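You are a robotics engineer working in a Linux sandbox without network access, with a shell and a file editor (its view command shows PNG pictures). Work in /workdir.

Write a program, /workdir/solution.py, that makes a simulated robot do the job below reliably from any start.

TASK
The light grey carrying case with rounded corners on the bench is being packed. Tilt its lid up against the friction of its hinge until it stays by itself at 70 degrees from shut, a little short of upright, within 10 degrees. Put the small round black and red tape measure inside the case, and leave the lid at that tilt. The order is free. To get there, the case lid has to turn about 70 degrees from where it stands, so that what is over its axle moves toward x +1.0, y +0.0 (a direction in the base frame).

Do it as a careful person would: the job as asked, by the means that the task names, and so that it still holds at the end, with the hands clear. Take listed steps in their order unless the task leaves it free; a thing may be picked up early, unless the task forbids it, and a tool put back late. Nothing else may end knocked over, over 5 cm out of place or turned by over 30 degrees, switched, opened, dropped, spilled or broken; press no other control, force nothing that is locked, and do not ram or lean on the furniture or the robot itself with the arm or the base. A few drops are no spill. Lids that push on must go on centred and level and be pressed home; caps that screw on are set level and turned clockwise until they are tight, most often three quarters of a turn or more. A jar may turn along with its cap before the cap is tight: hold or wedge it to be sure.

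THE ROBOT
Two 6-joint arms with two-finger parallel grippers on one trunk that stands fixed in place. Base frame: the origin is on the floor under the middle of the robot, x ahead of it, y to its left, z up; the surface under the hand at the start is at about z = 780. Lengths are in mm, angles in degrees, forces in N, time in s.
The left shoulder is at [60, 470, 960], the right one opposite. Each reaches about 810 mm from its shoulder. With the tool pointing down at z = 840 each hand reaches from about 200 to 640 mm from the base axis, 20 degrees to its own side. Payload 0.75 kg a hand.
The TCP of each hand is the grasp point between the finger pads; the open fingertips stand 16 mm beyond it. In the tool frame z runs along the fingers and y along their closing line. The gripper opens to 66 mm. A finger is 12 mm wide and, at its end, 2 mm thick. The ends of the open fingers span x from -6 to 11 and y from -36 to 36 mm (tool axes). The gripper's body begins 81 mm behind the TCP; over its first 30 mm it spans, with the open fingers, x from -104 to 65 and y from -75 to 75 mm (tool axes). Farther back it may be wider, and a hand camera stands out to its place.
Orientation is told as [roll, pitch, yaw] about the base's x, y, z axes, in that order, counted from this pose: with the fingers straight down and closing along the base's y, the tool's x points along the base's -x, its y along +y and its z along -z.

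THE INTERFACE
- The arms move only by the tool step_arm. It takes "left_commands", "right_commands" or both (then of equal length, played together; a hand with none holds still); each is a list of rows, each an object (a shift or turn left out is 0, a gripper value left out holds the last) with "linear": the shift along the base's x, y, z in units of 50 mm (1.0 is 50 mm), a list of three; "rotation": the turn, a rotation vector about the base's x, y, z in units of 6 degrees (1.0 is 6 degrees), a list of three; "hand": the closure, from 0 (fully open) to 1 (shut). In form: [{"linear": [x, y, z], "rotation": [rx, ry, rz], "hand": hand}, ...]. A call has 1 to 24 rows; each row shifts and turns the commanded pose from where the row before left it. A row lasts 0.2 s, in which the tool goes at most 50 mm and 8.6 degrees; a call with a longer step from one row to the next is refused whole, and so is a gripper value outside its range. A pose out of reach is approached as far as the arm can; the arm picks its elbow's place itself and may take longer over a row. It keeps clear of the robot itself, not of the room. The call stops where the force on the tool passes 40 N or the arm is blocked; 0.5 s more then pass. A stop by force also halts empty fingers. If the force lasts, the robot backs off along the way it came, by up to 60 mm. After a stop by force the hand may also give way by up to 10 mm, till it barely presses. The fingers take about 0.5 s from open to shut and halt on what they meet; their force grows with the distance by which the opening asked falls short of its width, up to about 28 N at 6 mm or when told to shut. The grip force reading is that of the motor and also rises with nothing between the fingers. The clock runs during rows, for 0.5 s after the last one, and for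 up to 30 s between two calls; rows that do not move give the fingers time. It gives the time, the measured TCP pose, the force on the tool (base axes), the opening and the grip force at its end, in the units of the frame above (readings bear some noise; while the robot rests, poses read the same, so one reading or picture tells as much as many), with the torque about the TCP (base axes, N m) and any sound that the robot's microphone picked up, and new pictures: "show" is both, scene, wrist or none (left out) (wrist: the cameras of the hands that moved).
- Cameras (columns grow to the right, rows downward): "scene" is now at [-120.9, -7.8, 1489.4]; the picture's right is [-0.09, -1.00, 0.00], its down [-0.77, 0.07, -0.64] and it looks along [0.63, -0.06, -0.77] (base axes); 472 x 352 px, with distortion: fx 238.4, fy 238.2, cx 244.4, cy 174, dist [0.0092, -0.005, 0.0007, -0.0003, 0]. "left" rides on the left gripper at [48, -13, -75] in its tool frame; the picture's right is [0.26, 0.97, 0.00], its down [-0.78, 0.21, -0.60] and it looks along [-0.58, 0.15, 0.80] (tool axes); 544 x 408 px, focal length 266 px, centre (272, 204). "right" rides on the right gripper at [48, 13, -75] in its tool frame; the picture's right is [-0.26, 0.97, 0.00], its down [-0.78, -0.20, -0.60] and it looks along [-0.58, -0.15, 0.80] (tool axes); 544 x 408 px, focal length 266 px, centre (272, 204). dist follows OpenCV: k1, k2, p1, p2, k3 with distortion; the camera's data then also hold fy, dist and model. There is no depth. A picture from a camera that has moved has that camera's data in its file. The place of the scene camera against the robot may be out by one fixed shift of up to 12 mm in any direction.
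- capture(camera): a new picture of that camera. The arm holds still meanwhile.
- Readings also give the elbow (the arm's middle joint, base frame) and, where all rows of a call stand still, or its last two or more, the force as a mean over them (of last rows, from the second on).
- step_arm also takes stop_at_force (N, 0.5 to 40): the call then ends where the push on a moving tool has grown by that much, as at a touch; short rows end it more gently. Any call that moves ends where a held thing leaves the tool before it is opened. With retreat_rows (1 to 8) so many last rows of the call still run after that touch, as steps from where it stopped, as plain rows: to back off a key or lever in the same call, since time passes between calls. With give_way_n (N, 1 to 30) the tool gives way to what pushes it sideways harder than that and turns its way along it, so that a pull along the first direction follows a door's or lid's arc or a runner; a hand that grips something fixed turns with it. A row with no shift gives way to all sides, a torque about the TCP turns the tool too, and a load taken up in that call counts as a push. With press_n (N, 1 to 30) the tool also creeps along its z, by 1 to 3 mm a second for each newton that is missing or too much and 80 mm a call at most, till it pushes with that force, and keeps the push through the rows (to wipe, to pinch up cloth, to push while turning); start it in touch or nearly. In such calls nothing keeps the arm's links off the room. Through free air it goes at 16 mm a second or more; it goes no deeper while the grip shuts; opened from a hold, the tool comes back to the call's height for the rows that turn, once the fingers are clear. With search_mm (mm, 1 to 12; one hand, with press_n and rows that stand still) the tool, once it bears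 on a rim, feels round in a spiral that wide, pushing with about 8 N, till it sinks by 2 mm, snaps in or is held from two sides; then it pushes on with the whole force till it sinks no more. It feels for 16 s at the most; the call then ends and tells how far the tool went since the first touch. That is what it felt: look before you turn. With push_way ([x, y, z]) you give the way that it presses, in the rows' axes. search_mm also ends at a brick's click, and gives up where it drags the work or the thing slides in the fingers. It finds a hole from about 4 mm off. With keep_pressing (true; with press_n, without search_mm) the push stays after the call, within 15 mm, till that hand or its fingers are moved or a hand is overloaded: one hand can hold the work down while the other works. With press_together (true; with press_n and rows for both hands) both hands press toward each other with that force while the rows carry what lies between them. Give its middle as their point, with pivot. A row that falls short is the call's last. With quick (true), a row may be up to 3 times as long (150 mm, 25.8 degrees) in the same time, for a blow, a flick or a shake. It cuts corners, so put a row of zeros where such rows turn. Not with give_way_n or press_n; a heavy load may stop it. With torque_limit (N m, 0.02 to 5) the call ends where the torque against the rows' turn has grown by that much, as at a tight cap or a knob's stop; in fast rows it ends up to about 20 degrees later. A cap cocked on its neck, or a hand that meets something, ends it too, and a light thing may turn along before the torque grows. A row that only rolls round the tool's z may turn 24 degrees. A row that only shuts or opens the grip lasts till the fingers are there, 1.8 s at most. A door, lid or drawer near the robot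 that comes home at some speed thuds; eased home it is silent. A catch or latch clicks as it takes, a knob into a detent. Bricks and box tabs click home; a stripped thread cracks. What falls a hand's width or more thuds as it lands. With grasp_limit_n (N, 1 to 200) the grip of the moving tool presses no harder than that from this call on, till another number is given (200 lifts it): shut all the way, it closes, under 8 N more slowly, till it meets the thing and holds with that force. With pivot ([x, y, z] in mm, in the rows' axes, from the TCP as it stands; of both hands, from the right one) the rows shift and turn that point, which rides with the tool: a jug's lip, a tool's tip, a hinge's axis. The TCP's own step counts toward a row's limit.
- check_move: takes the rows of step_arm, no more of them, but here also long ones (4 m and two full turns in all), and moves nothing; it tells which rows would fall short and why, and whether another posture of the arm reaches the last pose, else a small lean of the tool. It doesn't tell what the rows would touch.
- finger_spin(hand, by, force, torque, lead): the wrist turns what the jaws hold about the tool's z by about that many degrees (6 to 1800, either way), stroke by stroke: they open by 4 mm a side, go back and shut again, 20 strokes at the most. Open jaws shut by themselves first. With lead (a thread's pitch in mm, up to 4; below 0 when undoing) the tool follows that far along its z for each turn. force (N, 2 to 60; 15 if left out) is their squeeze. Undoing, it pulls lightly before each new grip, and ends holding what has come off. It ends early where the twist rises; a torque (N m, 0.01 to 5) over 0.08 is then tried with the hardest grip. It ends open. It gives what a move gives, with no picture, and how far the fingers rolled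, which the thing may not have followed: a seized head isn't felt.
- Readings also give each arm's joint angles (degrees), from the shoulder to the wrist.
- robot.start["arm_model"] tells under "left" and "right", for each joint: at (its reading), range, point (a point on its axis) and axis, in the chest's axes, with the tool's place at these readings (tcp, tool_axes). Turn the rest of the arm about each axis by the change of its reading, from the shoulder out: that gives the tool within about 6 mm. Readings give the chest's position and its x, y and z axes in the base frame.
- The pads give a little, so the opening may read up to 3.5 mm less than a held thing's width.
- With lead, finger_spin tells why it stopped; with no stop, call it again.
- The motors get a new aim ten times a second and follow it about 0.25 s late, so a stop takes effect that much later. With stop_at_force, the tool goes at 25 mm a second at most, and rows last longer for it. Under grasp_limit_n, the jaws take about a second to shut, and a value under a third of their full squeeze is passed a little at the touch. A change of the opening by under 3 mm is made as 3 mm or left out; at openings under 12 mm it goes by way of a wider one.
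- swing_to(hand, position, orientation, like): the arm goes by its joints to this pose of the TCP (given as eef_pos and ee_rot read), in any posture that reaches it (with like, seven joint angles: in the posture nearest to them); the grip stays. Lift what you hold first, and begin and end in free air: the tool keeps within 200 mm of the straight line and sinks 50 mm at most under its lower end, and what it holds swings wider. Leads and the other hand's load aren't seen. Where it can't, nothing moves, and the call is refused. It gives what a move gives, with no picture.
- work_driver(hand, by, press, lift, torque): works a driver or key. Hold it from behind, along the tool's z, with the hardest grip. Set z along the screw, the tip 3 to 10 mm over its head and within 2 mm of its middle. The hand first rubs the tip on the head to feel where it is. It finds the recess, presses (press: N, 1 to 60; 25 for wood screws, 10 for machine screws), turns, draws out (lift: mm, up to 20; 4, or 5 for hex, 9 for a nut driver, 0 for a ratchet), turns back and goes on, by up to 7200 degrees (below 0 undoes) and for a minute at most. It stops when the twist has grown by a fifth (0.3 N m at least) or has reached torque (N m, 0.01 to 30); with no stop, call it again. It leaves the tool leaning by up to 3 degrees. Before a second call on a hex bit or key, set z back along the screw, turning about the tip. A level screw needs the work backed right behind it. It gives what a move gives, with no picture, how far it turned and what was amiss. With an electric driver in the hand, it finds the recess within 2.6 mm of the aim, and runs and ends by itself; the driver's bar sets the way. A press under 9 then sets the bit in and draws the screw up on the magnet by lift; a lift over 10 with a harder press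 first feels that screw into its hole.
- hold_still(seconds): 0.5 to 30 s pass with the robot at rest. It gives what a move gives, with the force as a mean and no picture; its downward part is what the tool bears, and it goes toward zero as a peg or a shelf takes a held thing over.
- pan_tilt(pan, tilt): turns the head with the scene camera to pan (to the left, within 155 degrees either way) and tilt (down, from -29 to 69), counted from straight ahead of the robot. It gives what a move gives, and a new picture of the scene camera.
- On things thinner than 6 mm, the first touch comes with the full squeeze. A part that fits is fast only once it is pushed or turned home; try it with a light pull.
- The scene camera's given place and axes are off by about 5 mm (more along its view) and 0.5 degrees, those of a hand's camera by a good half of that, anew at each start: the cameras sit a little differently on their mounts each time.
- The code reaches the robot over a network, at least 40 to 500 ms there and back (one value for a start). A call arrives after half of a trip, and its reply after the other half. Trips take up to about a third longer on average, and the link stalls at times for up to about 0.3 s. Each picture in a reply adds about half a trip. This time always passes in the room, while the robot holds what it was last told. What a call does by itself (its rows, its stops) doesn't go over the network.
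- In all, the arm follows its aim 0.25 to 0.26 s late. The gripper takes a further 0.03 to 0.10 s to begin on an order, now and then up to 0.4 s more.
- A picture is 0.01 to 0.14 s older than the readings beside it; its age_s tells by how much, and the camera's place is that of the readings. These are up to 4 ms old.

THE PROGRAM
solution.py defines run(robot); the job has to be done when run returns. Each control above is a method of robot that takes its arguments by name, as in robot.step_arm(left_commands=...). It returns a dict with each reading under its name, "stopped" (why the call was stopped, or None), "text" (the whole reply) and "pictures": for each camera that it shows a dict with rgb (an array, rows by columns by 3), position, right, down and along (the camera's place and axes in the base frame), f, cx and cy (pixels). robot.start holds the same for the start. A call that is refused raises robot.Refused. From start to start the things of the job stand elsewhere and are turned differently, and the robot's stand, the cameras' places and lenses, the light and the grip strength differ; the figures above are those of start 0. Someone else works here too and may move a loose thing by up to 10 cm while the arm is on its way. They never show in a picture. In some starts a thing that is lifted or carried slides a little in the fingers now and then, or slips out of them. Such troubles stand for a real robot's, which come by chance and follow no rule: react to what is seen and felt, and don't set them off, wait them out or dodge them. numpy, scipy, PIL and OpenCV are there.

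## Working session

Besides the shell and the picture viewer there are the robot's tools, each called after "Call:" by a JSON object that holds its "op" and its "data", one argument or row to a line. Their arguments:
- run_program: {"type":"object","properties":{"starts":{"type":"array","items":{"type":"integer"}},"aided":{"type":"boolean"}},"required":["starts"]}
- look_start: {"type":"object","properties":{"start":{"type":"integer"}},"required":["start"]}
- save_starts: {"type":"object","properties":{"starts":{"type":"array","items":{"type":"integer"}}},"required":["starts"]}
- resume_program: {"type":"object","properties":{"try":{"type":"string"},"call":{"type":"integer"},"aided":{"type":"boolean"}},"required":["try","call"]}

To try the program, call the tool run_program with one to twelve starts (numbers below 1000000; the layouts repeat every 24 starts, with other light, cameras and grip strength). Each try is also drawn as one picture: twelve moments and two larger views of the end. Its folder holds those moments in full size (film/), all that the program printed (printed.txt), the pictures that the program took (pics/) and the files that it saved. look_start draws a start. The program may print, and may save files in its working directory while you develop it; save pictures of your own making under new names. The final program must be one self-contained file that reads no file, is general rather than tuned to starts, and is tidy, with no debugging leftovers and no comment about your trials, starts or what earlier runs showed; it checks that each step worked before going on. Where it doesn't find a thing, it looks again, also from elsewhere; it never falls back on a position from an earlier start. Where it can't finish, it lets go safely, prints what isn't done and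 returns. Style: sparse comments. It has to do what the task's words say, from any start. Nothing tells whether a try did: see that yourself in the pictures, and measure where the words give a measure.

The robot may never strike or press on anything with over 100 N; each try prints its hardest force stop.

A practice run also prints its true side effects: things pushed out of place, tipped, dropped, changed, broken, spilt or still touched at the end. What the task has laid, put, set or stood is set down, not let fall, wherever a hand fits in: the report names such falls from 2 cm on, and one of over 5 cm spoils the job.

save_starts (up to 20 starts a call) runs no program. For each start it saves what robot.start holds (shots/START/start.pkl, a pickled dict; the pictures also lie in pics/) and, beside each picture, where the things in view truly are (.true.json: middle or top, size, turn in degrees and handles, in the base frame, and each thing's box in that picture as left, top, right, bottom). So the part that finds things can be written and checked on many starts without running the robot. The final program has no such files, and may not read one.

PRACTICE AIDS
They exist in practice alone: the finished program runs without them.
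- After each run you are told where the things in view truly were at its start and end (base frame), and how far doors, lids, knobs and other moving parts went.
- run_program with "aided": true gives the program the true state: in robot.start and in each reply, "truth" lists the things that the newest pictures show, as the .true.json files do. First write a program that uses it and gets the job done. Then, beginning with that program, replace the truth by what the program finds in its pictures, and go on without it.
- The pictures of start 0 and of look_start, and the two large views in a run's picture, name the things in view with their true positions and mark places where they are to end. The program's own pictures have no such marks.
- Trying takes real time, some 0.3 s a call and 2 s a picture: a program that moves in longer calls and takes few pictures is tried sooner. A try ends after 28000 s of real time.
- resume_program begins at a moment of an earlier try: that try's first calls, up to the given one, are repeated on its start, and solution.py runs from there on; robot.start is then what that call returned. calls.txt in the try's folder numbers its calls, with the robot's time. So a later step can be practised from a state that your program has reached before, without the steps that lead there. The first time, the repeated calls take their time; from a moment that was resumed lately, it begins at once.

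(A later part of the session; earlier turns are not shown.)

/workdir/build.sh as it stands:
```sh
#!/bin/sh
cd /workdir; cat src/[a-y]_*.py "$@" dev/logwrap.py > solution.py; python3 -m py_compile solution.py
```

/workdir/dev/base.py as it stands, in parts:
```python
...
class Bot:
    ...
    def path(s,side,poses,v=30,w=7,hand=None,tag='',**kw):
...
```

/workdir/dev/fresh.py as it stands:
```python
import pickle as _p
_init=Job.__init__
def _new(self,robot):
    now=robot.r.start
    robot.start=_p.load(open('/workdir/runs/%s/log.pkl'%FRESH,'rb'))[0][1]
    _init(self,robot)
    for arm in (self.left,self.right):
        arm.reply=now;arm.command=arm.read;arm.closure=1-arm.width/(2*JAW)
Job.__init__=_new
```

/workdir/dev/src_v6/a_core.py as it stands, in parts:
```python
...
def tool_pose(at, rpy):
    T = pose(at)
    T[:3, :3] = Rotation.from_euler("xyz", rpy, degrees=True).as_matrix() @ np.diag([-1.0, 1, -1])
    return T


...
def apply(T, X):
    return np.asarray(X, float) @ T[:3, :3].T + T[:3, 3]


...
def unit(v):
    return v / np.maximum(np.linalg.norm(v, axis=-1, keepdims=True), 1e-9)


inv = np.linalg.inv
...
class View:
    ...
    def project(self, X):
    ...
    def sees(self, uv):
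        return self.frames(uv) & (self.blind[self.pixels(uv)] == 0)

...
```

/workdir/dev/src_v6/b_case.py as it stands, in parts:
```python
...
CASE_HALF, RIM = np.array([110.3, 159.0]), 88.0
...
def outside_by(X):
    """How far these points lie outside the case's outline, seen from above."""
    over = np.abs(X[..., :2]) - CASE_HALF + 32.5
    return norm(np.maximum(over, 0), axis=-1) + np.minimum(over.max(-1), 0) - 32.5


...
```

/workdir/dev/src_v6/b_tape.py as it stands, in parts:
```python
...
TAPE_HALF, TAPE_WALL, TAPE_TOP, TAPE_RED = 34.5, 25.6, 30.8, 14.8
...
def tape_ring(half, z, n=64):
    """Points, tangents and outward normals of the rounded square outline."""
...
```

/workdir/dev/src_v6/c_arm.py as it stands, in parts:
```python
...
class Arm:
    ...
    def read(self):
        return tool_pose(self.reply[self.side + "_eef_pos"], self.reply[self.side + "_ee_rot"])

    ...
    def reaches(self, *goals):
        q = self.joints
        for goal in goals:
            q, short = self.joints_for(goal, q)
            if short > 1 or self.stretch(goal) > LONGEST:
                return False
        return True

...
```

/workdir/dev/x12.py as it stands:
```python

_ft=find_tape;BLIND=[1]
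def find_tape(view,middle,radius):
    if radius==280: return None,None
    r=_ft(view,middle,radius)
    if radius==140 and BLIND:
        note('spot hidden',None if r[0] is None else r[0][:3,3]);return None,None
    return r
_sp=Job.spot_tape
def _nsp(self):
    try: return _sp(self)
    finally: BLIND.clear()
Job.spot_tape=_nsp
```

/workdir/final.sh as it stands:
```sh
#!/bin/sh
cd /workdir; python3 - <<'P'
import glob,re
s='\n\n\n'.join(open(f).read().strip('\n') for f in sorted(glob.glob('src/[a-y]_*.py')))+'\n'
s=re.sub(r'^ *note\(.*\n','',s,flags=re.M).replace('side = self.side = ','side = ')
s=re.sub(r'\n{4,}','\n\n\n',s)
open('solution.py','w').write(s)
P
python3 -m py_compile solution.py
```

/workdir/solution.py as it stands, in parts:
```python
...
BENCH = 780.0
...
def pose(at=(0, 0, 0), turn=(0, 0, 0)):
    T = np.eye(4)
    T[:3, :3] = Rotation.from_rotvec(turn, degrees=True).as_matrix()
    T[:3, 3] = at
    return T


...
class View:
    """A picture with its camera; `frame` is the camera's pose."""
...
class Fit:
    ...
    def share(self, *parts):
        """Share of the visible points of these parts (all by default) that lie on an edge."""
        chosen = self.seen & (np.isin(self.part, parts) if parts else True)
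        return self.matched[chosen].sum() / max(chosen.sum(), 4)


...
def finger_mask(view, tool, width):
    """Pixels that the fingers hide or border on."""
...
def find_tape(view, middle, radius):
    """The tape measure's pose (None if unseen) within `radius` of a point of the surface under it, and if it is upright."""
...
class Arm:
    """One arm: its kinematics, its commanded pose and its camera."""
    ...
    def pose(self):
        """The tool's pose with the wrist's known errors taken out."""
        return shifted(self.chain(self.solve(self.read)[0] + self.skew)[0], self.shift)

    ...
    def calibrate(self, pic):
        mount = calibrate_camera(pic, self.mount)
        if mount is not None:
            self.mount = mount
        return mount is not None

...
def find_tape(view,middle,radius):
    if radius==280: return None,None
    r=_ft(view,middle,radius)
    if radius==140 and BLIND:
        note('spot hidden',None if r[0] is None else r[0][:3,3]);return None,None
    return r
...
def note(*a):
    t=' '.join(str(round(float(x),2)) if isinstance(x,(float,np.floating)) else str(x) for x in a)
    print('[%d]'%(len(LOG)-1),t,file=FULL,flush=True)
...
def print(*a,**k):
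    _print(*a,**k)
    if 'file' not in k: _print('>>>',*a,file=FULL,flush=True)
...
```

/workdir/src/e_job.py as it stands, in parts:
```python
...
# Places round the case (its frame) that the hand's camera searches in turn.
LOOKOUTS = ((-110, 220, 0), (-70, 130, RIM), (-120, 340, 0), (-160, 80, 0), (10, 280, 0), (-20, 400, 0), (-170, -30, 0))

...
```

```bash
cd /workdir && grep -n "spot\|>>>\|TRUE tape\|side " runs/043_start22/full.txt | cut -c1-150 | head -70; ls runs/043_start22/pics | grep png | tr '\n' ' '
```

```text
2:[0]    TRUE tape measure [342.0, 137.0, 795.0] 35.0 0 None
60:[37] spot hidden [341.6 142.9 778.9]
61:[37] spot [397.3 141.5 777.7] None
63:[39] spot hidden None
64:[39] spot [434.8  50.4 865.7] None
66:[41] spot hidden None
67:[41] spot [390.7 261.7 777.7] None
69:[43] spot hidden [344.9 141.5 779.3]
70:[43] spot [343.4   2.9 777.7] None
72:[45] spot hidden None
73:[45] spot [518.9 198.1 777.7] None
75:[47] spot hidden None
76:[47] spot [492.3 318.9 777.7] None
77:>>> Trouble: the tape measure is not to be seen
89:[55] spot [396.7 141.6 777.8] [341.4 142.9 779.6]
90:[55] side (np.float64(11.999975754526735), 270) 33.79
104:[68]    TRUE tape measure [343.0, 136.0, 795.0] 35.0 0 None
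105:[69]    TRUE tape measure [343.0, 136.0, 796.0] 35.0 0 None
109:[71]    TRUE tape measure [343.0, 136.0, 813.0] 35.0 0 None
112:[73]    TRUE tape measure [338.0, 162.0, 796.0] 30.0 1 None
113:>>> Trouble: the left arm: stopped in row 6 (left hand): the held thing left the tool; the commanded pose is now the measured one
127:[83] spot [397.4 141.5 778. ] [338.3 168.  779.3]
128:[83] side (np.float64(11.981190380007849), 270) 29.35
140:[94]    TRUE tape measure [339.0, 161.0, 796.0] 29.0 1 None
143:[96]    TRUE tape measure [339.0, 160.0, 796.0] 29.0 1 None
145:[97]    TRUE tape measure [339.0, 161.0, 813.0] 29.0 2 None
148:[99]    TRUE tape measure [325.0, 177.0, 796.0] 36.0 1 None
149:>>> Trouble: the left arm: stopped in row 7 (left hand): the held thing left the tool; the commanded pose is now the measured one
163:[109] spot [397.1 141.3 778.3] None
165:[111] spot [434.6  50.3 866.3] None
167:[113] spot [390.3 261.6 778.3] None
169:[115] spot [343.3   2.8 778.3] None
171:[117] spot [518.7 198.1 778.3] None
173:[119] spot [491.9 318.8 778.3] None
174:>>> Trouble: the tape measure is not to be seen
186:[127] spot [397.2 141.5 778.3] None
188:[129] spot [434.8  50.4 866.3] None
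190:[131] spot [390.5 261.7 778.3] None
192:[133] spot [343.4   2.9 778.3] None
194:[135] spot [518.8 198.2 778.3] None
196:[137] spot [492.1 319.  778.3] None
197:>>> Trouble: the tape measure is not to be seen
209:[145] spot [397.1 141.6 778.2] None
211:[147] spot [434.6  50.6 866.2] None
213:[149] spot [390.3 261.9 778.2] None
215:[151] spot [343.3   3.  778.2] None
217:[153] spot [518.7 198.4 778.2] None
219:[155] spot [491.9 319.1 778.2] None
220:>>> Trouble: the tape measure is not to be seen
232:[163] spot [396.8 141.5 778.6] None
234:[165] spot [434.6  50.6 866.6] None
236:[167] spot [389.8 261.7 778.6] None
238:[169] spot [343.3   2.8 778.6] None
240:[171] spot [518.3 198.5 778.6] None
242:[173] spot [491.3 319.2 778.6] None
243:>>> Trouble: the tape measure is not to be seen
255:[181] spot [397.2 141.5 778.2] None
257:[183] spot [434.8  50.4 866.2] None
259:[185] spot [390.5 261.7 778.2] None
261:[187] spot [343.5   2.9 778.2] None
263:[189] spot [518.8 198.2 778.2] None
265:[191] spot [492.1 319.  778.2] None
266:>>> Trouble: the tape measure is not to be seen
278:[199] spot [397.2 141.7 778.3] None
280:[201] spot [434.7  50.7 866.3] None
282:[203] spot [390.6 262.  778.3] None
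284:[205] spot [343.3   3.2 778.3] None
286:[207] spot [518.8 198.4 778.3] None
288:[209] spot [492.2 319.2 778.3] None
289:>>> Trouble: the tape measure is not to be seen
000_left.png 000_right.png 000_scene.png 002_scene.png 005_right.png 007_right.png 012_right.png 018_right.png 038_scene.png 041_left.png 043_left.png 046_left.png 048_left.png 051_left.png 053_left.png 056_left.png 058_left.png 061_scene.png 064_left.png 066_left.png 069_left.png 071_left.png 076_left.png 079_left.png 082_left.png 085_left.png 088_left.png 094_scene.png 097_left.png 099_left.png 102_left.png 104_left.png 107_left.png 109_left.png 113_left.png 115_left.png 118_left.png 124_scene.png 127_left.png 129_left.png 131_left.png 134_left.png 136_left.png 138_left.png 141_left.png 143_left.png 145_scene.png 147_left.png 150_left.png 152_left.png 154_left.png 156_left.png 159_left.png 161_left.png 163_left.png 165_scene.png 167_left.png 170_left.png 172_left.png 174_left.png 176_left.png 179_left.png 181_left.png 183_left.png 185_scene.png 187_left.png 189_left.png 192_left.png 194_left.png 196_left.png 198_left.png 200_left.png 203_left.png 205_scene.png 207_left.png 209_left.png 212_left.png 214_left.png 216_left.png 218_left.png 220_left.png 222_left.png 225_scene.png 227_left.png 229_left.png 231_left.png 233_left.png 236_left.png 238_left.png 240_left.png 242_left.png 244_scene.png 246_left.png 248_left.png 250_left.png 252_left.png 255_left.png 257_left.png 259_left.png 261_left.png 263_scene.png 265_left.png 267_left.png 269_left.png 271_left.png 273_left.png 276_left.png 278_left.png 280_left.png 
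```

```bash
cd /workdir && python3 - <<'E'
import pickle
from PIL import Image
L=pickle.load(open('runs/043_start22/log.pkl','rb'))
idx=[37,83,109,111,113,115]
ims=[Image.fromarray(L[i][1]['pictures']['left']['rgb']) for i in idx]
W,H=ims[0].size
m=Image.new('RGB',(3*W,2*H))
for i,im in enumerate(ims): m.paste(im,((i%3)*W,(i//3)*H))
m.save('dev/m0.png')
E
```

```text
(no output)
```

View /workdir/dev/m0.png

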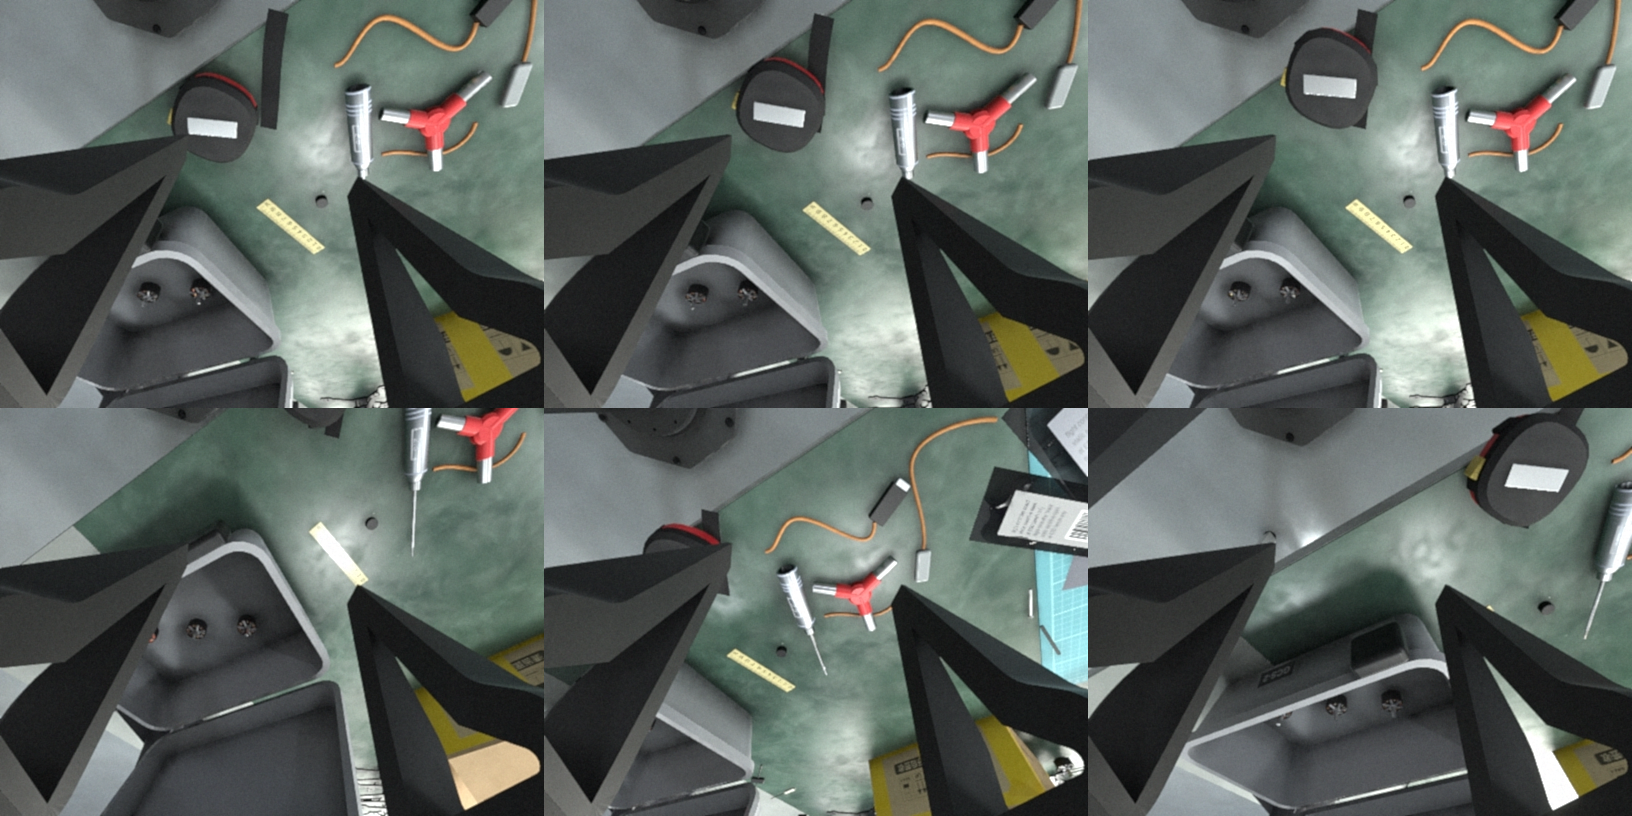

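```bash
cd /workdir && ./final.sh && cp solution.py dev/cur.py && cat > dev/t50.py <<'E'
import sys,pickle
sys.path.insert(0,'/workdir/dev')
import cur as S
from cur import *
np.set_printoptions(precision=1,suppress=True)
L=pickle.load(open('/workdir/runs/043_start22/log.pkl','rb'))
_tc=S.two_coloured;_rt=S.refine_tape;C=[]
def rt(*a,**k):
    r=_rt(*a,**k);C.append([r[0][:3,3],r[1].seen.mean(),r[1].share(),a[2]]);return r
def tc(v,t,u):
    c=_tc(v,t,u);C[-1].append(c);return c
S.refine_tape=rt;S.two_coloured=tc
class R: start=L[0][1]
arm=Arm(R,'left');arm.calibrate(R.start['pictures']['left'])
for i,((n,k),r) in enumerate(L[1:],1):
    if i<100 or i>125: continue
    if n=='pan_tilt':
        C.clear();t=find_tape(View(r['pictures']['scene']),np.array([400,100,BENCH]),280);print(i,'scene',None if t[0] is None else t[0][:3,3])
        for c in sorted(C,key=lambda c:-c[2])[:3]: print('    ',c)
    if n=='step_arm': arm.reply=r
    if n=='capture' and i in(109,115):
        v=View(r['pictures']['left'],arm.pose@arm.mount);v.blind=finger_mask(v,arm.pose,arm.width)
        C.clear();t=find_tape(v,np.array([350,140,778.]),140);print(i,None if t[0] is None else t[0][:3,3])
        for c in sorted(C,key=lambda c:-c[2])[:3]: print('    ',c)
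E
python3 dev/t50.py
```

```text
103 scene [322.7 186.1 780.5]
     [array([319.9, 184.8, 784.8]), np.float64(1.0), np.float64(0.816), True, np.float64(0.43478260869565216)]
     [array([322.7, 186.1, 780.5]), np.float64(1.0), np.float64(0.7983870967741935), True, np.float64(0.6086956521739131)]
     [array([435.1, 331.6, 778.4]), np.float64(1.0), np.float64(0.6875), False, np.float64(0.0)]
109 None
     [array([314.7, 182.9, 780.7]), np.float64(1.0), np.float64(0.7013888888888888), True, np.float64(0.0)]
     [array([394.6, 249.3, 778.7]), np.float64(1.0), np.float64(0.336), True, np.float64(0.0)]
     [array([397.2, 273.1, 779.9]), np.float64(1.0), np.float64(0.328), True, np.float64(0.0)]
115 [320.7 187.8 782.2]
     [array([320.5, 187.3, 783.3]), np.float64(1.0), np.float64(0.8083333333333333), True, np.float64(0.5)]
     [array([320.7, 187.8, 782.2]), np.float64(1.0), np.float64(0.8), True, np.float64(0.6111111111111112)]
     [array([410.3,  44.7, 777.3]), np.float64(0.956140350877193), np.float64(0.5504587155963303), True, np.float64(0.0)]
121 scene [320.5 185.  784.4]
     [array([320.5, 185. , 784.4]), np.float64(1.0), np.float64(0.819672131147541), True, np.float64(0.5454545454545454)]
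     [array([322.7, 185.9, 780.4]), np.float64(1.0), np.float64(0.7983870967741935), True, np.float64(0.4782608695652174)]
     [array([427.9, 328. , 779.4]), np.float64(1.0), np.float64(0.688), True, np.float64(0.0)]
```

```bash
cd /workdir && cat > dev/t51.py <<'E'
import sys,pickle
sys.path.insert(0,'/workdir/dev')
from cur import *
L=pickle.load(open('/workdir/runs/043_start22/log.pkl','rb'))
class R: start=L[0][1]
arm=Arm(R,'left');arm.calibrate(R.start['pictures']['left'])
pic=L[109][1]['pictures']['left']
def cover(case,LO):
    xs=np.arange(300,601,15);ys=np.arange(420,-201,-15)
    cnt=np.zeros((len(xs),len(ys)),int)
    for lo in LO:
        place=apply(case,lo);over=tool_pose(place+(-60,60,170),(0,0,-45))
        if not arm.reaches(over): print('no reach',lo);continue
        v=View(pic,over@arm.mount);v.blind=finger_mask(v,over,66)
        for i,x in enumerate(xs):
            for j,y in enumerate(ys):
                if max(abs(x-place[0]),abs(y-place[1]))>135 or lo[2]>0: continue
                T=pose((x,y,780))
                wall,_,out=tape_ring(TAPE_HALF,0.5*TAPE_RED)
                near=(unit(apply(inv(T),v.eye)-wall)*out).sum(1)>0.2
                top=v.sees(v.project(apply(T,tape_ring(30,TAPE_TOP)[0]))).mean()
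                cnt[i,j]+=top>0.85 and v.sees(v.project(apply(T,wall[near]))).sum()>=6
    for i,x in list(enumerate(xs))[::-1]:
        print(x,''.join('#' if outside_by(apply(inv(case),(x,y,780)))<28 else str(cnt[i,j]) if cnt[i,j] else '.' for j,y in enumerate(ys)))
    print('    y from',ys[0],'to',ys[-1])
LO=eval(sys.argv[1]) if len(sys.argv)>1 else LOOKOUTS
for c in ((498,-87),(548,-37)):
    cover(pose((*c,780)),LO)
E
python3 dev/t51.py; python3 dev/t51.py "((-110,220,0),(-70,130,RIM),(-180,260,0),(-170,140,0),(-170,20,0),(-130,370,0),(0,260,0),(-10,380,0))"
```

```text
no reach (-170, -30, 0)
600 ......1111111222211111####################
585 .....11111111222211111####################
570 .....11111111222211111####################
555 .....11111112222211111####################
540 .....11211112222211111####################
525 ....111222222222211111####################
510 ....111222333333223321####################
495 1111111222333322232221####################
480 1111111112221222222221####################
465 1111111112111122122221####################
450 .....11111111112122221####################
435 ......11.1111112222221####################
420 .......111121112222221####################
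405 ...11..211122223322111####################
390 ...1111211122223322111####################
375 ...1111221122221222232.###################
360 ...11112222111...11121111#################
345 ........122211....1111111111111111........
330 ...........1.......1111111111111..........
315 ...........1.......111..111111............
300 ...........1.......1.......11.............
    y from 420 to -195
600 ..12111112222111111#######################
585 .112211222222111111#######################
570 .112222222222122221#######################
555 1112223333332233211#######################
540 1112223333222222211#######################
525 1111112211222122211#######################
510 1111111111121122211#######################
495 ..111.1111112222211#######################
480 ...1.11211112222211#######################
465 ....211221123222211#######################
450 1111211222223321111#######################
435 1111211222223222211#######################
420 111122122221111112..######################
405 1...222221....111111111122212222111111111.
390 .......11......1.1111111222222111111111...
375 .......11.......111111112222111111111.....
360 ........1.......1......122211111111.......
345 ........1.......1.......11.....111........
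330 ........1.......11.......1......1.........
315 ........111.....11111....1......1.........
300 ........11111............1................
    y from 420 to -195
600 .......111111112221111####################
585 .......111111112221111####################
570 ......1111111122221111####################
555 ......1111111122221111####################
540 ......1111111222221111####################
525 1....11122212222221111####################
510 1111111122222222112222####################
495 1111111133333322233221####################
480 1111111133332222233111####################
465 11..111222111112232111####################
450 .......221111112333222####################
435 .......121111112433222####################
420 .......111121112333222####################
405 ......1111122223343222####################
390 .111111112122233333222####################
375 .1111111122322322333322###################
360 .111111112222211222222223#################
345 .11..111222.111122332222322222211111111...
330 ........22111111222322212222211111111.....
315 ........1211111122232111222211111111......
300 ........121111111111..1111....1111........
    y from 420 to -195
600 ...1111111122221111#######################
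585 ..11111111222221111#######################
570 ..11122222222222222#######################
555 1111122222221122222#######################
540 1111233333222232211#######################
525 1111233212222231111#######################
510 ...1222111112221111#######################
495 ....221111112432222#######################
480 ...1121211112432222#######################
465 ...1121221133432222#######################
450 ..11121222233432222#######################
435 1111122222233333322#######################
420 11111223322222333332######################
405 1111112221221232222223311222211111111.....
390 ...11221111112232222222222211111111.......
375 .....2111111122232211222211111111.........
360 .....111111112223111122211111111..........
345 .....12..111111.1..111.....111............
330 ......1.....11..11...1.......1............
315 ......11.....1..111111.......1............
300 ......1111...1.......1.......1............
    y from 420 to -195
```

```bash
cd /workdir && python3 - <<'E'
p='src/e_job.py';s=open(p).read()
a=s.index("LOOKOUTS = (");b=s.index("\n",a)
s=s[:a]+'''LOOKOUTS = ((-110, 220, 0), (-70, 130, RIM), (-180, 260, 0), (-170, 140, 0), (-170, 20, 0), (-130, 370, 0), (-10, 380, 0),
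            (0, 260, 0))'''+s[b:]
open(p,'w').write(s)
E
cat dev/x12.py > dev/x13.py; sed -i 's/BLIND=\[1\]/BLIND=[]/' dev/x13.py; (echo "FRESH='043_start22'"; cat dev/fresh.py) >> dev/x13.py; ./build.sh dev/x13.py; sed -n 99,105p runs/043_start22/calls.txt
```

```text
99 187.4 s step_arm
100 188.4 s step_arm
101 190.2 s step_arm
102 193.3 s step_arm
103 194.4 s pan_tilt
104 206.1 s step_arm
105 206.2 s capture
```

Call:
{"op": "resume_program", "data": {
  "try": "043_start22",
  "call": 102,
  "aided": true
}}

```text
start 22: the program ran to its end; ended at 289 s after 52 calls; force stops 0; side effects: none; picture: runs/044_start22/film.png
truly, at the start (base frame, mm): case lid middle [492.0, -90.0, 894.0], turned to -0.0 degrees (shut 0.0, open 105.0); tape measure middle [342.0, 137.0, 795.0], turned 35.0 degrees; regulator lead middle [370.0, 408.0, 782.0]; receiver module middle [370.0, 368.0, 784.0], turned 120.0 degrees; antistatic bag middle [431.0, 540.0, 786.0], turned 180.0 degrees; antistatic bag middle [460.0, 497.0, 788.0], turned 180.0 degrees; voltage regulator middle [447.0, 376.0, 784.0], turned 160.0 degrees; receiver lead middle [364.0, 302.0, 782.0]; grey carrying case middle [483.0, -90.0, 824.0], turned 0.0 degrees
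truly, at the end (base frame, mm): case lid middle [597.0, -89.0, 982.0], turned to 70.4 degrees (shut 0.0, open 105.0); tape measure middle [477.0, -15.0, 801.0], turned 6.0 degrees; grey carrying case top [499.0, -87.0, 786.0], turned -1.0 degrees; receiver module middle [370.0, 368.0, 784.0], turned 120.0 degrees; regulator lead middle [370.0, 408.0, 782.0]; receiver lead middle [364.0, 302.0, 782.0]; voltage regulator middle [447.0, 376.0, 784.0], turned 160.0 degrees; three-way socket wrench middle [439.0, 316.0, 788.0], turned 112.0 degrees; silver hex driver middle [462.0, 235.0, 790.0], turned -14.0 degrees; antistatic bag middle [460.0, 497.0, 788.0], turned 180.0 degrees; antistatic bag middle [431.0, 540.0, 786.0], turned 180.0 degrees; servo lead middle [473.0, 303.0, 782.0]; battery strap middle [336.0, 199.0, 781.0], its own corners [[380.0, 180.0, 781.0], [305.0, 231.0, 781.0], [294.0, 220.0, 779.0], [369.0, 168.0, 781.0]], 100% lying open
truly, parts that move: case lid turns from 0 (shut) to 105 (open) degrees: -0 at the start, -0 to 70.5 on the way, 70.4 at the end
Done: the tape measure is in the case and the lid stands at 71 degrees.
```

```bash
cd /workdir && ./build.sh dev/x12.py
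```

```text
(no output)
```

Call:
{"op": "run_program", "data": {
  "starts": [1,5,14],
  "aided": true
}}

```text
start 1: the program ran to its end; ended at 228 s after 99 calls; force stops 0; side effects: none; picture: runs/045_start1/film.png
truly, at the start (base frame, mm): case lid middle [542.0, -40.0, 894.0], turned to -0.0 degrees (shut 0.0, open 105.0); tape measure middle [392.0, 182.0, 795.0], turned 168.0 degrees; regulator lead middle [420.0, 457.0, 782.0]; receiver module middle [421.0, 418.0, 784.0], turned 120.0 degrees; receiver lead middle [415.0, 352.0, 782.0]; voltage regulator middle [497.0, 426.0, 784.0], turned 160.0 degrees
truly, at the end (base frame, mm): case lid middle [645.0, -39.0, 982.0], turned to 70.5 degrees (shut 0.0, open 105.0); tape measure middle [518.0, 28.0, 801.0], turned -110.0 degrees; grey carrying case top [546.0, -38.0, 786.0], turned -1.0 degrees; receiver module middle [421.0, 418.0, 784.0], turned 120.0 degrees; regulator lead middle [420.0, 457.0, 782.0]; battery strap middle [388.0, 246.0, 781.0], its own corners [[431.0, 227.0, 781.0], [356.0, 279.0, 781.0], [346.0, 267.0, 779.0], [421.0, 215.0, 781.0]], 100% lying open; silver hex driver middle [512.0, 284.0, 790.0], turned -14.0 degrees; three-way socket wrench middle [489.0, 366.0, 788.0], turned 112.0 degrees; antistatic bag middle [510.0, 546.0, 788.0], turned 180.0 degrees
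truly, parts that move: case lid turns from 0 (shut) to 105 (open) degrees: -0 at the start, -0 to 70.5 on the way, 70.5 at the end
Trouble: the tape measure is not to be seen
Done: the tape measure is in the case and the lid stands at 71 degrees.

start 5: the program ran to its end; ended at 219 s after 96 calls; force stops 0; side effects: none; picture: runs/045_start5/film.png
truly, at the start (base frame, mm): case lid middle [492.0, -90.0, 894.0], turned to -0.0 degrees (shut 0.0, open 105.0); tape measure middle [382.0, 128.0, 795.0], turned 111.0 degrees; regulator lead middle [370.0, 407.0, 782.0]; receiver module middle [371.0, 368.0, 784.0], turned 120.0 degrees; antistatic bag middle [431.0, 540.0, 786.0], turned 180.0 degrees; antistatic bag middle [460.0, 497.0, 788.0], turned 180.0 degrees; grey carrying case middle [483.0, -90.0, 824.0], turned 0.0 degrees; voltage regulator middle [447.0, 376.0, 784.0], turned 160.0 degrees; receiver lead middle [365.0, 302.0, 782.0]
truly, at the end (base frame, mm): case lid middle [597.0, -89.0, 982.0], turned to 70.1 degrees (shut 0.0, open 105.0); tape measure middle [476.0, -19.0, 801.0], turned 46.0 degrees; grey carrying case top [499.0, -87.0, 786.0], turned -1.0 degrees; receiver module middle [371.0, 368.0, 784.0], turned 120.0 degrees; regulator lead middle [370.0, 407.0, 782.0]; receiver lead middle [365.0, 302.0, 782.0]; voltage regulator middle [447.0, 376.0, 784.0], turned 160.0 degrees; three-way socket wrench middle [439.0, 316.0, 788.0], turned 112.0 degrees; antistatic bag middle [460.0, 497.0, 788.0], turned 180.0 degrees; silver hex driver middle [462.0, 234.0, 790.0], turned -14.0 degrees; antistatic bag middle [431.0, 540.0, 786.0], turned 180.0 degrees; servo lead middle [473.0, 303.0, 782.0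]; battery strap middle [338.0, 196.0, 781.0], its own corners [[381.0, 177.0, 781.0], [306.0, 229.0, 781.0], [296.0, 217.0, 779.0], [371.0, 165.0, 781.0]], 100% lying open
truly, parts that move: case lid turns from 0 (shut) to 105 (open) degrees: -0 at the start, -0 to 70.2 on the way, 70.1 at the end
Trouble: the tape measure is not to be seen
Done: the tape measure is in the case and the lid stands at 71 degrees.

start 14: the program ran to its end; ended at 200 s after 101 calls; force stops 0; side effects: none; picture: runs/045_start14/film.png
truly, at the start (base frame, mm): case lid middle [492.0, -40.0, 894.0], turned to -0.0 degrees (shut 0.0, open 105.0); tape measure middle [354.0, 175.0, 795.0], turned -63.0 degrees; regulator lead middle [370.0, 458.0, 782.0]; receiver module middle [370.0, 418.0, 784.0], turned 120.0 degrees; receiver lead middle [364.0, 352.0, 782.0]; voltage regulator middle [447.0, 426.0, 784.0], turned 160.0 degrees; antistatic bag middle [460.0, 547.0, 788.0], turned 180.0 degrees; three-way socket wrench middle [439.0, 366.0, 788.0], turned 112.0 degrees; antistatic bag middle [431.0, 590.0, 786.0], turned 180.0 degrees; silver hex driver middle [462.0, 285.0, 790.0], turned -14.0 degrees
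truly, at the end (base frame, mm): case lid middle [597.0, -39.0, 982.0], turned to 71.1 degrees (shut 0.0, open 105.0); tape measure middle [463.0, 25.0, 801.0], turned -44.0 degrees; grey carrying case top [497.0, -39.0, 786.0], turned 0.0 degrees; receiver module middle [370.0, 418.0, 784.0], turned 120.0 degrees; receiver lead middle [364.0, 352.0, 782.0]; regulator lead middle [370.0, 458.0, 782.0]; three-way socket wrench middle [439.0, 366.0, 788.0], turned 112.0 degrees; silver hex driver middle [462.0, 285.0, 790.0], turned -14.0 degrees; voltage regulator middle [447.0, 426.0, 784.0], turned 160.0 degrees; battery strap middle [338.0, 246.0, 781.0], its own corners [[381.0, 227.0, 781.0], [306.0, 279.0, 781.0], [296.0, 267.0, 779.0], [371.0, 215.0, 781.0]], 100% lying open; servo lead middle [473.0, 353.0, 782.0]; antistatic bag middle [460.0, 547.0, 788.0], turned 180.0 degrees; antistatic bag middle [431.0, 590.0, 786.0], turned 180.0 degrees; rubber bung middle [479.0, 232.0, 784.0], turned -180.0 degrees
truly, parts that move: case lid turns from 0 (shut) to 105 (open) degrees: -0 at the start, -0 to 71.2 on the way, 71.1 at the end
Trouble: the tape measure is not to be seen
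Done: the tape measure is in the case and the lid stands at 72 degrees.
```

```bash
cd /workdir && ./final.sh && cp solution.py dev/final_v7.py && cp -r src dev/src_v7 && grep -c "note(\|pickle\|open(\|truth" solution.py; awk 'length>130' solution.py; grep -n '#\|"""' solution.py | cut -c1-170
```

```text
0
1:"""Tilts the case lid up to 70 degrees and puts the tape measure into the case."""
11:    """A step that could not be done."""
14:# ---------------------------------------------------------------- poses (4 x 4, mm and degrees)
63:# ---------------------------------------------------------------- pictures and edge fitting
66:    """A picture with its camera; `frame` is the camera's pose."""
114:        """Strength of an edge of the given kind (see Edges) at these pixels."""
126:        """How clear an edge lies within reach of each pixel (0 to 255), for 16 ways of its normal and 8 taken either way."""
142:# Kinds of edge: either way, brighter or darker on the outer side, a thin dark line.
147:    """Points on a thing's edges with their tangents, outer sides and kinds."""
150:        """parts: (points, tangents, outward, kind) each."""
174:        """Share of the visible points of these parts (all by default) that lie on an edge."""
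180:    """Moves the parameters x till the edges lie on those in the picture.
184:    """
216:    """How well the edges match the picture at the pose T moved by each of the shifts."""
223:    """Indices of the best scores whose points lie apart from each other."""
232:    """Shifts and turns (about the anchor) of the pose T that lay the edges on the picture's, best first."""
263:    """A thing's pose near the guess, and the fit. edges_from(eye) gives its Edges.
266:    """
286:# ---------------------------------------------------------------- the fingers, as the hand's camera sees them
293:    """Edges of both open fingers, in the tool frame."""
307:    """Pixels that the fingers hide or border on."""
318:    """The camera's pose on the hand, found from the open fingers in its picture, or None."""
330:# ---------------------------------------------------------------- the case (its origin is under its middle, x to the hinge)
338:    """A rounded rectangle at the height z."""
345:    """The case's outline, set in by so much at each height."""
366:    """The edges seen from `eye` with the lid at this angle."""
372:        """The points as the eye sees them when it faces that body."""
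381:        """A closed line; with `up`, a line round the case of which only the near side shows."""
436:    """The case's pose anywhere on the bench ahead, and the fit."""
451:    """The lid's angle at which the edges match the picture best, and how well. Barely open, a lid falls shut."""
458:    """How far these points lie outside the case's outline, seen from above."""
464:    """Places on the floor where something stands. views: (view, the case's pose in it) each."""
484:# ---------------------------------------------------------------- the tape measure
492:    """Points, tangents and outward normals of the rounded square outline."""
503:    """Edges seen from `eye` (z up), with the black side and its clip up or else the red side."""
527:    """Share of the near wall's lower half that is red under a black top, or the other way round."""
537:    """The tape measure's pose (None if unseen) within `radius` of a point of the surface under it, and if it is upright."""
561:# ---------------------------------------------------------------- the arms
564:PLAY = np.array([0.18, 1.0, 0.4, 0.15, 0.25, 0.15])  # how far friction lets each joint trail its command, degrees
566:EASY, LONGEST = 574.0, 594.0  # from the shoulder to the wrist
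570:    """A stop by force with the arm nearly straight, where the joints' friction alone can read that high."""
583:    """One arm: its kinematics, its commanded pose and its camera."""
610:        """The tool's pose with the wrist's known errors taken out."""
622:        """The tool's pose and every joint's axis and pivot at the angles q."""
633:        """Joint angles near q for this pose, and how far (mm) they fall short of it."""
650:        """Takes in that the hand is truly turned by this much more, as an error of the wrist's joints."""
657:        """Distance from the shoulder to the wrist at this pose."""
687:        """Commands straight moves through the poses; speed in mm a row."""
697:        """The command that brings the joints from `last` to q against their friction."""
702:        """Updates each joint's sag and play from how far it trails after a free move."""
715:        """Moves straight to the goal, then corrects till the reading is `within` so many mm of it."""
731:        """Draws the fingertips back with the wrist alone, which moves more finely than the arm. press: mm down a step."""
745:        """Goes out through the poses in way_out, trying each twice at most."""
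772:# ---------------------------------------------------------------- room for the hand in and round the case
789:    """Distance of these points (the case's frame) from the walls and the lid."""
802:    """The shift that lets the tape measure rise clear of the case's rim and latch, which overhang its walls."""
809:    """The tool's pose (the case's frame) this share of the way from `down` to clear over the rim."""
814:    """The tool's pose, turned like `tool`, that rests the held tape measure on this spot."""
824:    """The spot on the floor, the tool's pose (the case's frame) and its yaw with the most room to set the tape measure down."""
829:    # No roll: jaws that lean sideways jam on it as it settles.
850:# ---------------------------------------------------------------- the job
854:# The fingertips' way under the lip: angle about the hinge, distance from it, and the hand's pitch.
859:# Places round the case (its frame) that the hand's camera searches in turn.
869:    """The tool's pose with its fingertips `radius` from the hinge and `height` over the plane of a lid at this angle."""
874:    """The tool's pose with its fingertips behind the tape measure's middle and over its underside."""
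896:        """Takes the arm out of the head's view and finds how its camera sits."""
906:        """Finds the case and its lid's angle with the head's camera."""
923:        """Finds the case in a hand's picture. As it stands level, it also shows how the hand is truly turned."""
935:    # ------------------------------------------------------------ the lid
943:        """Hooks the lid under its lip and tilts it up."""
965:        """Takes the lid by its right wall and draws it forward."""
985:    # ------------------------------------------------------------ the tape measure
988:        """Looks into the open case: is the tape measure there, and where is there room?"""
1006:        """The tape measure's pose on the bench or on the case's rim, as the left hand sees it."""
1020:        """The turn of the tape measure's frame that makes x the best way for the fingers to slide onto it.
1023:        """
1046:        """The tape measure is as wide as the jaws open, so they come down behind its middle and slide onto it."""
1081:        """A tape measure that has slid toward the fingertips is put down, to be taken afresh."""
1094:        """Finds how the tape measure sits in the hand; gives the picture with it masked."""
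1125:        """Rests the tape measure on what is under the tool's pose `down`, lets go and checks that it stays there."""
1149:        """Returns the tape measure to where it was taken from, feeling its way down as it may have turned in the fingers."""
1164:        """Takes the hands clear; an empty one opens and goes to rest."""
1177:        """Looks how things stand and does the next step; True once nothing is left to do."""
```

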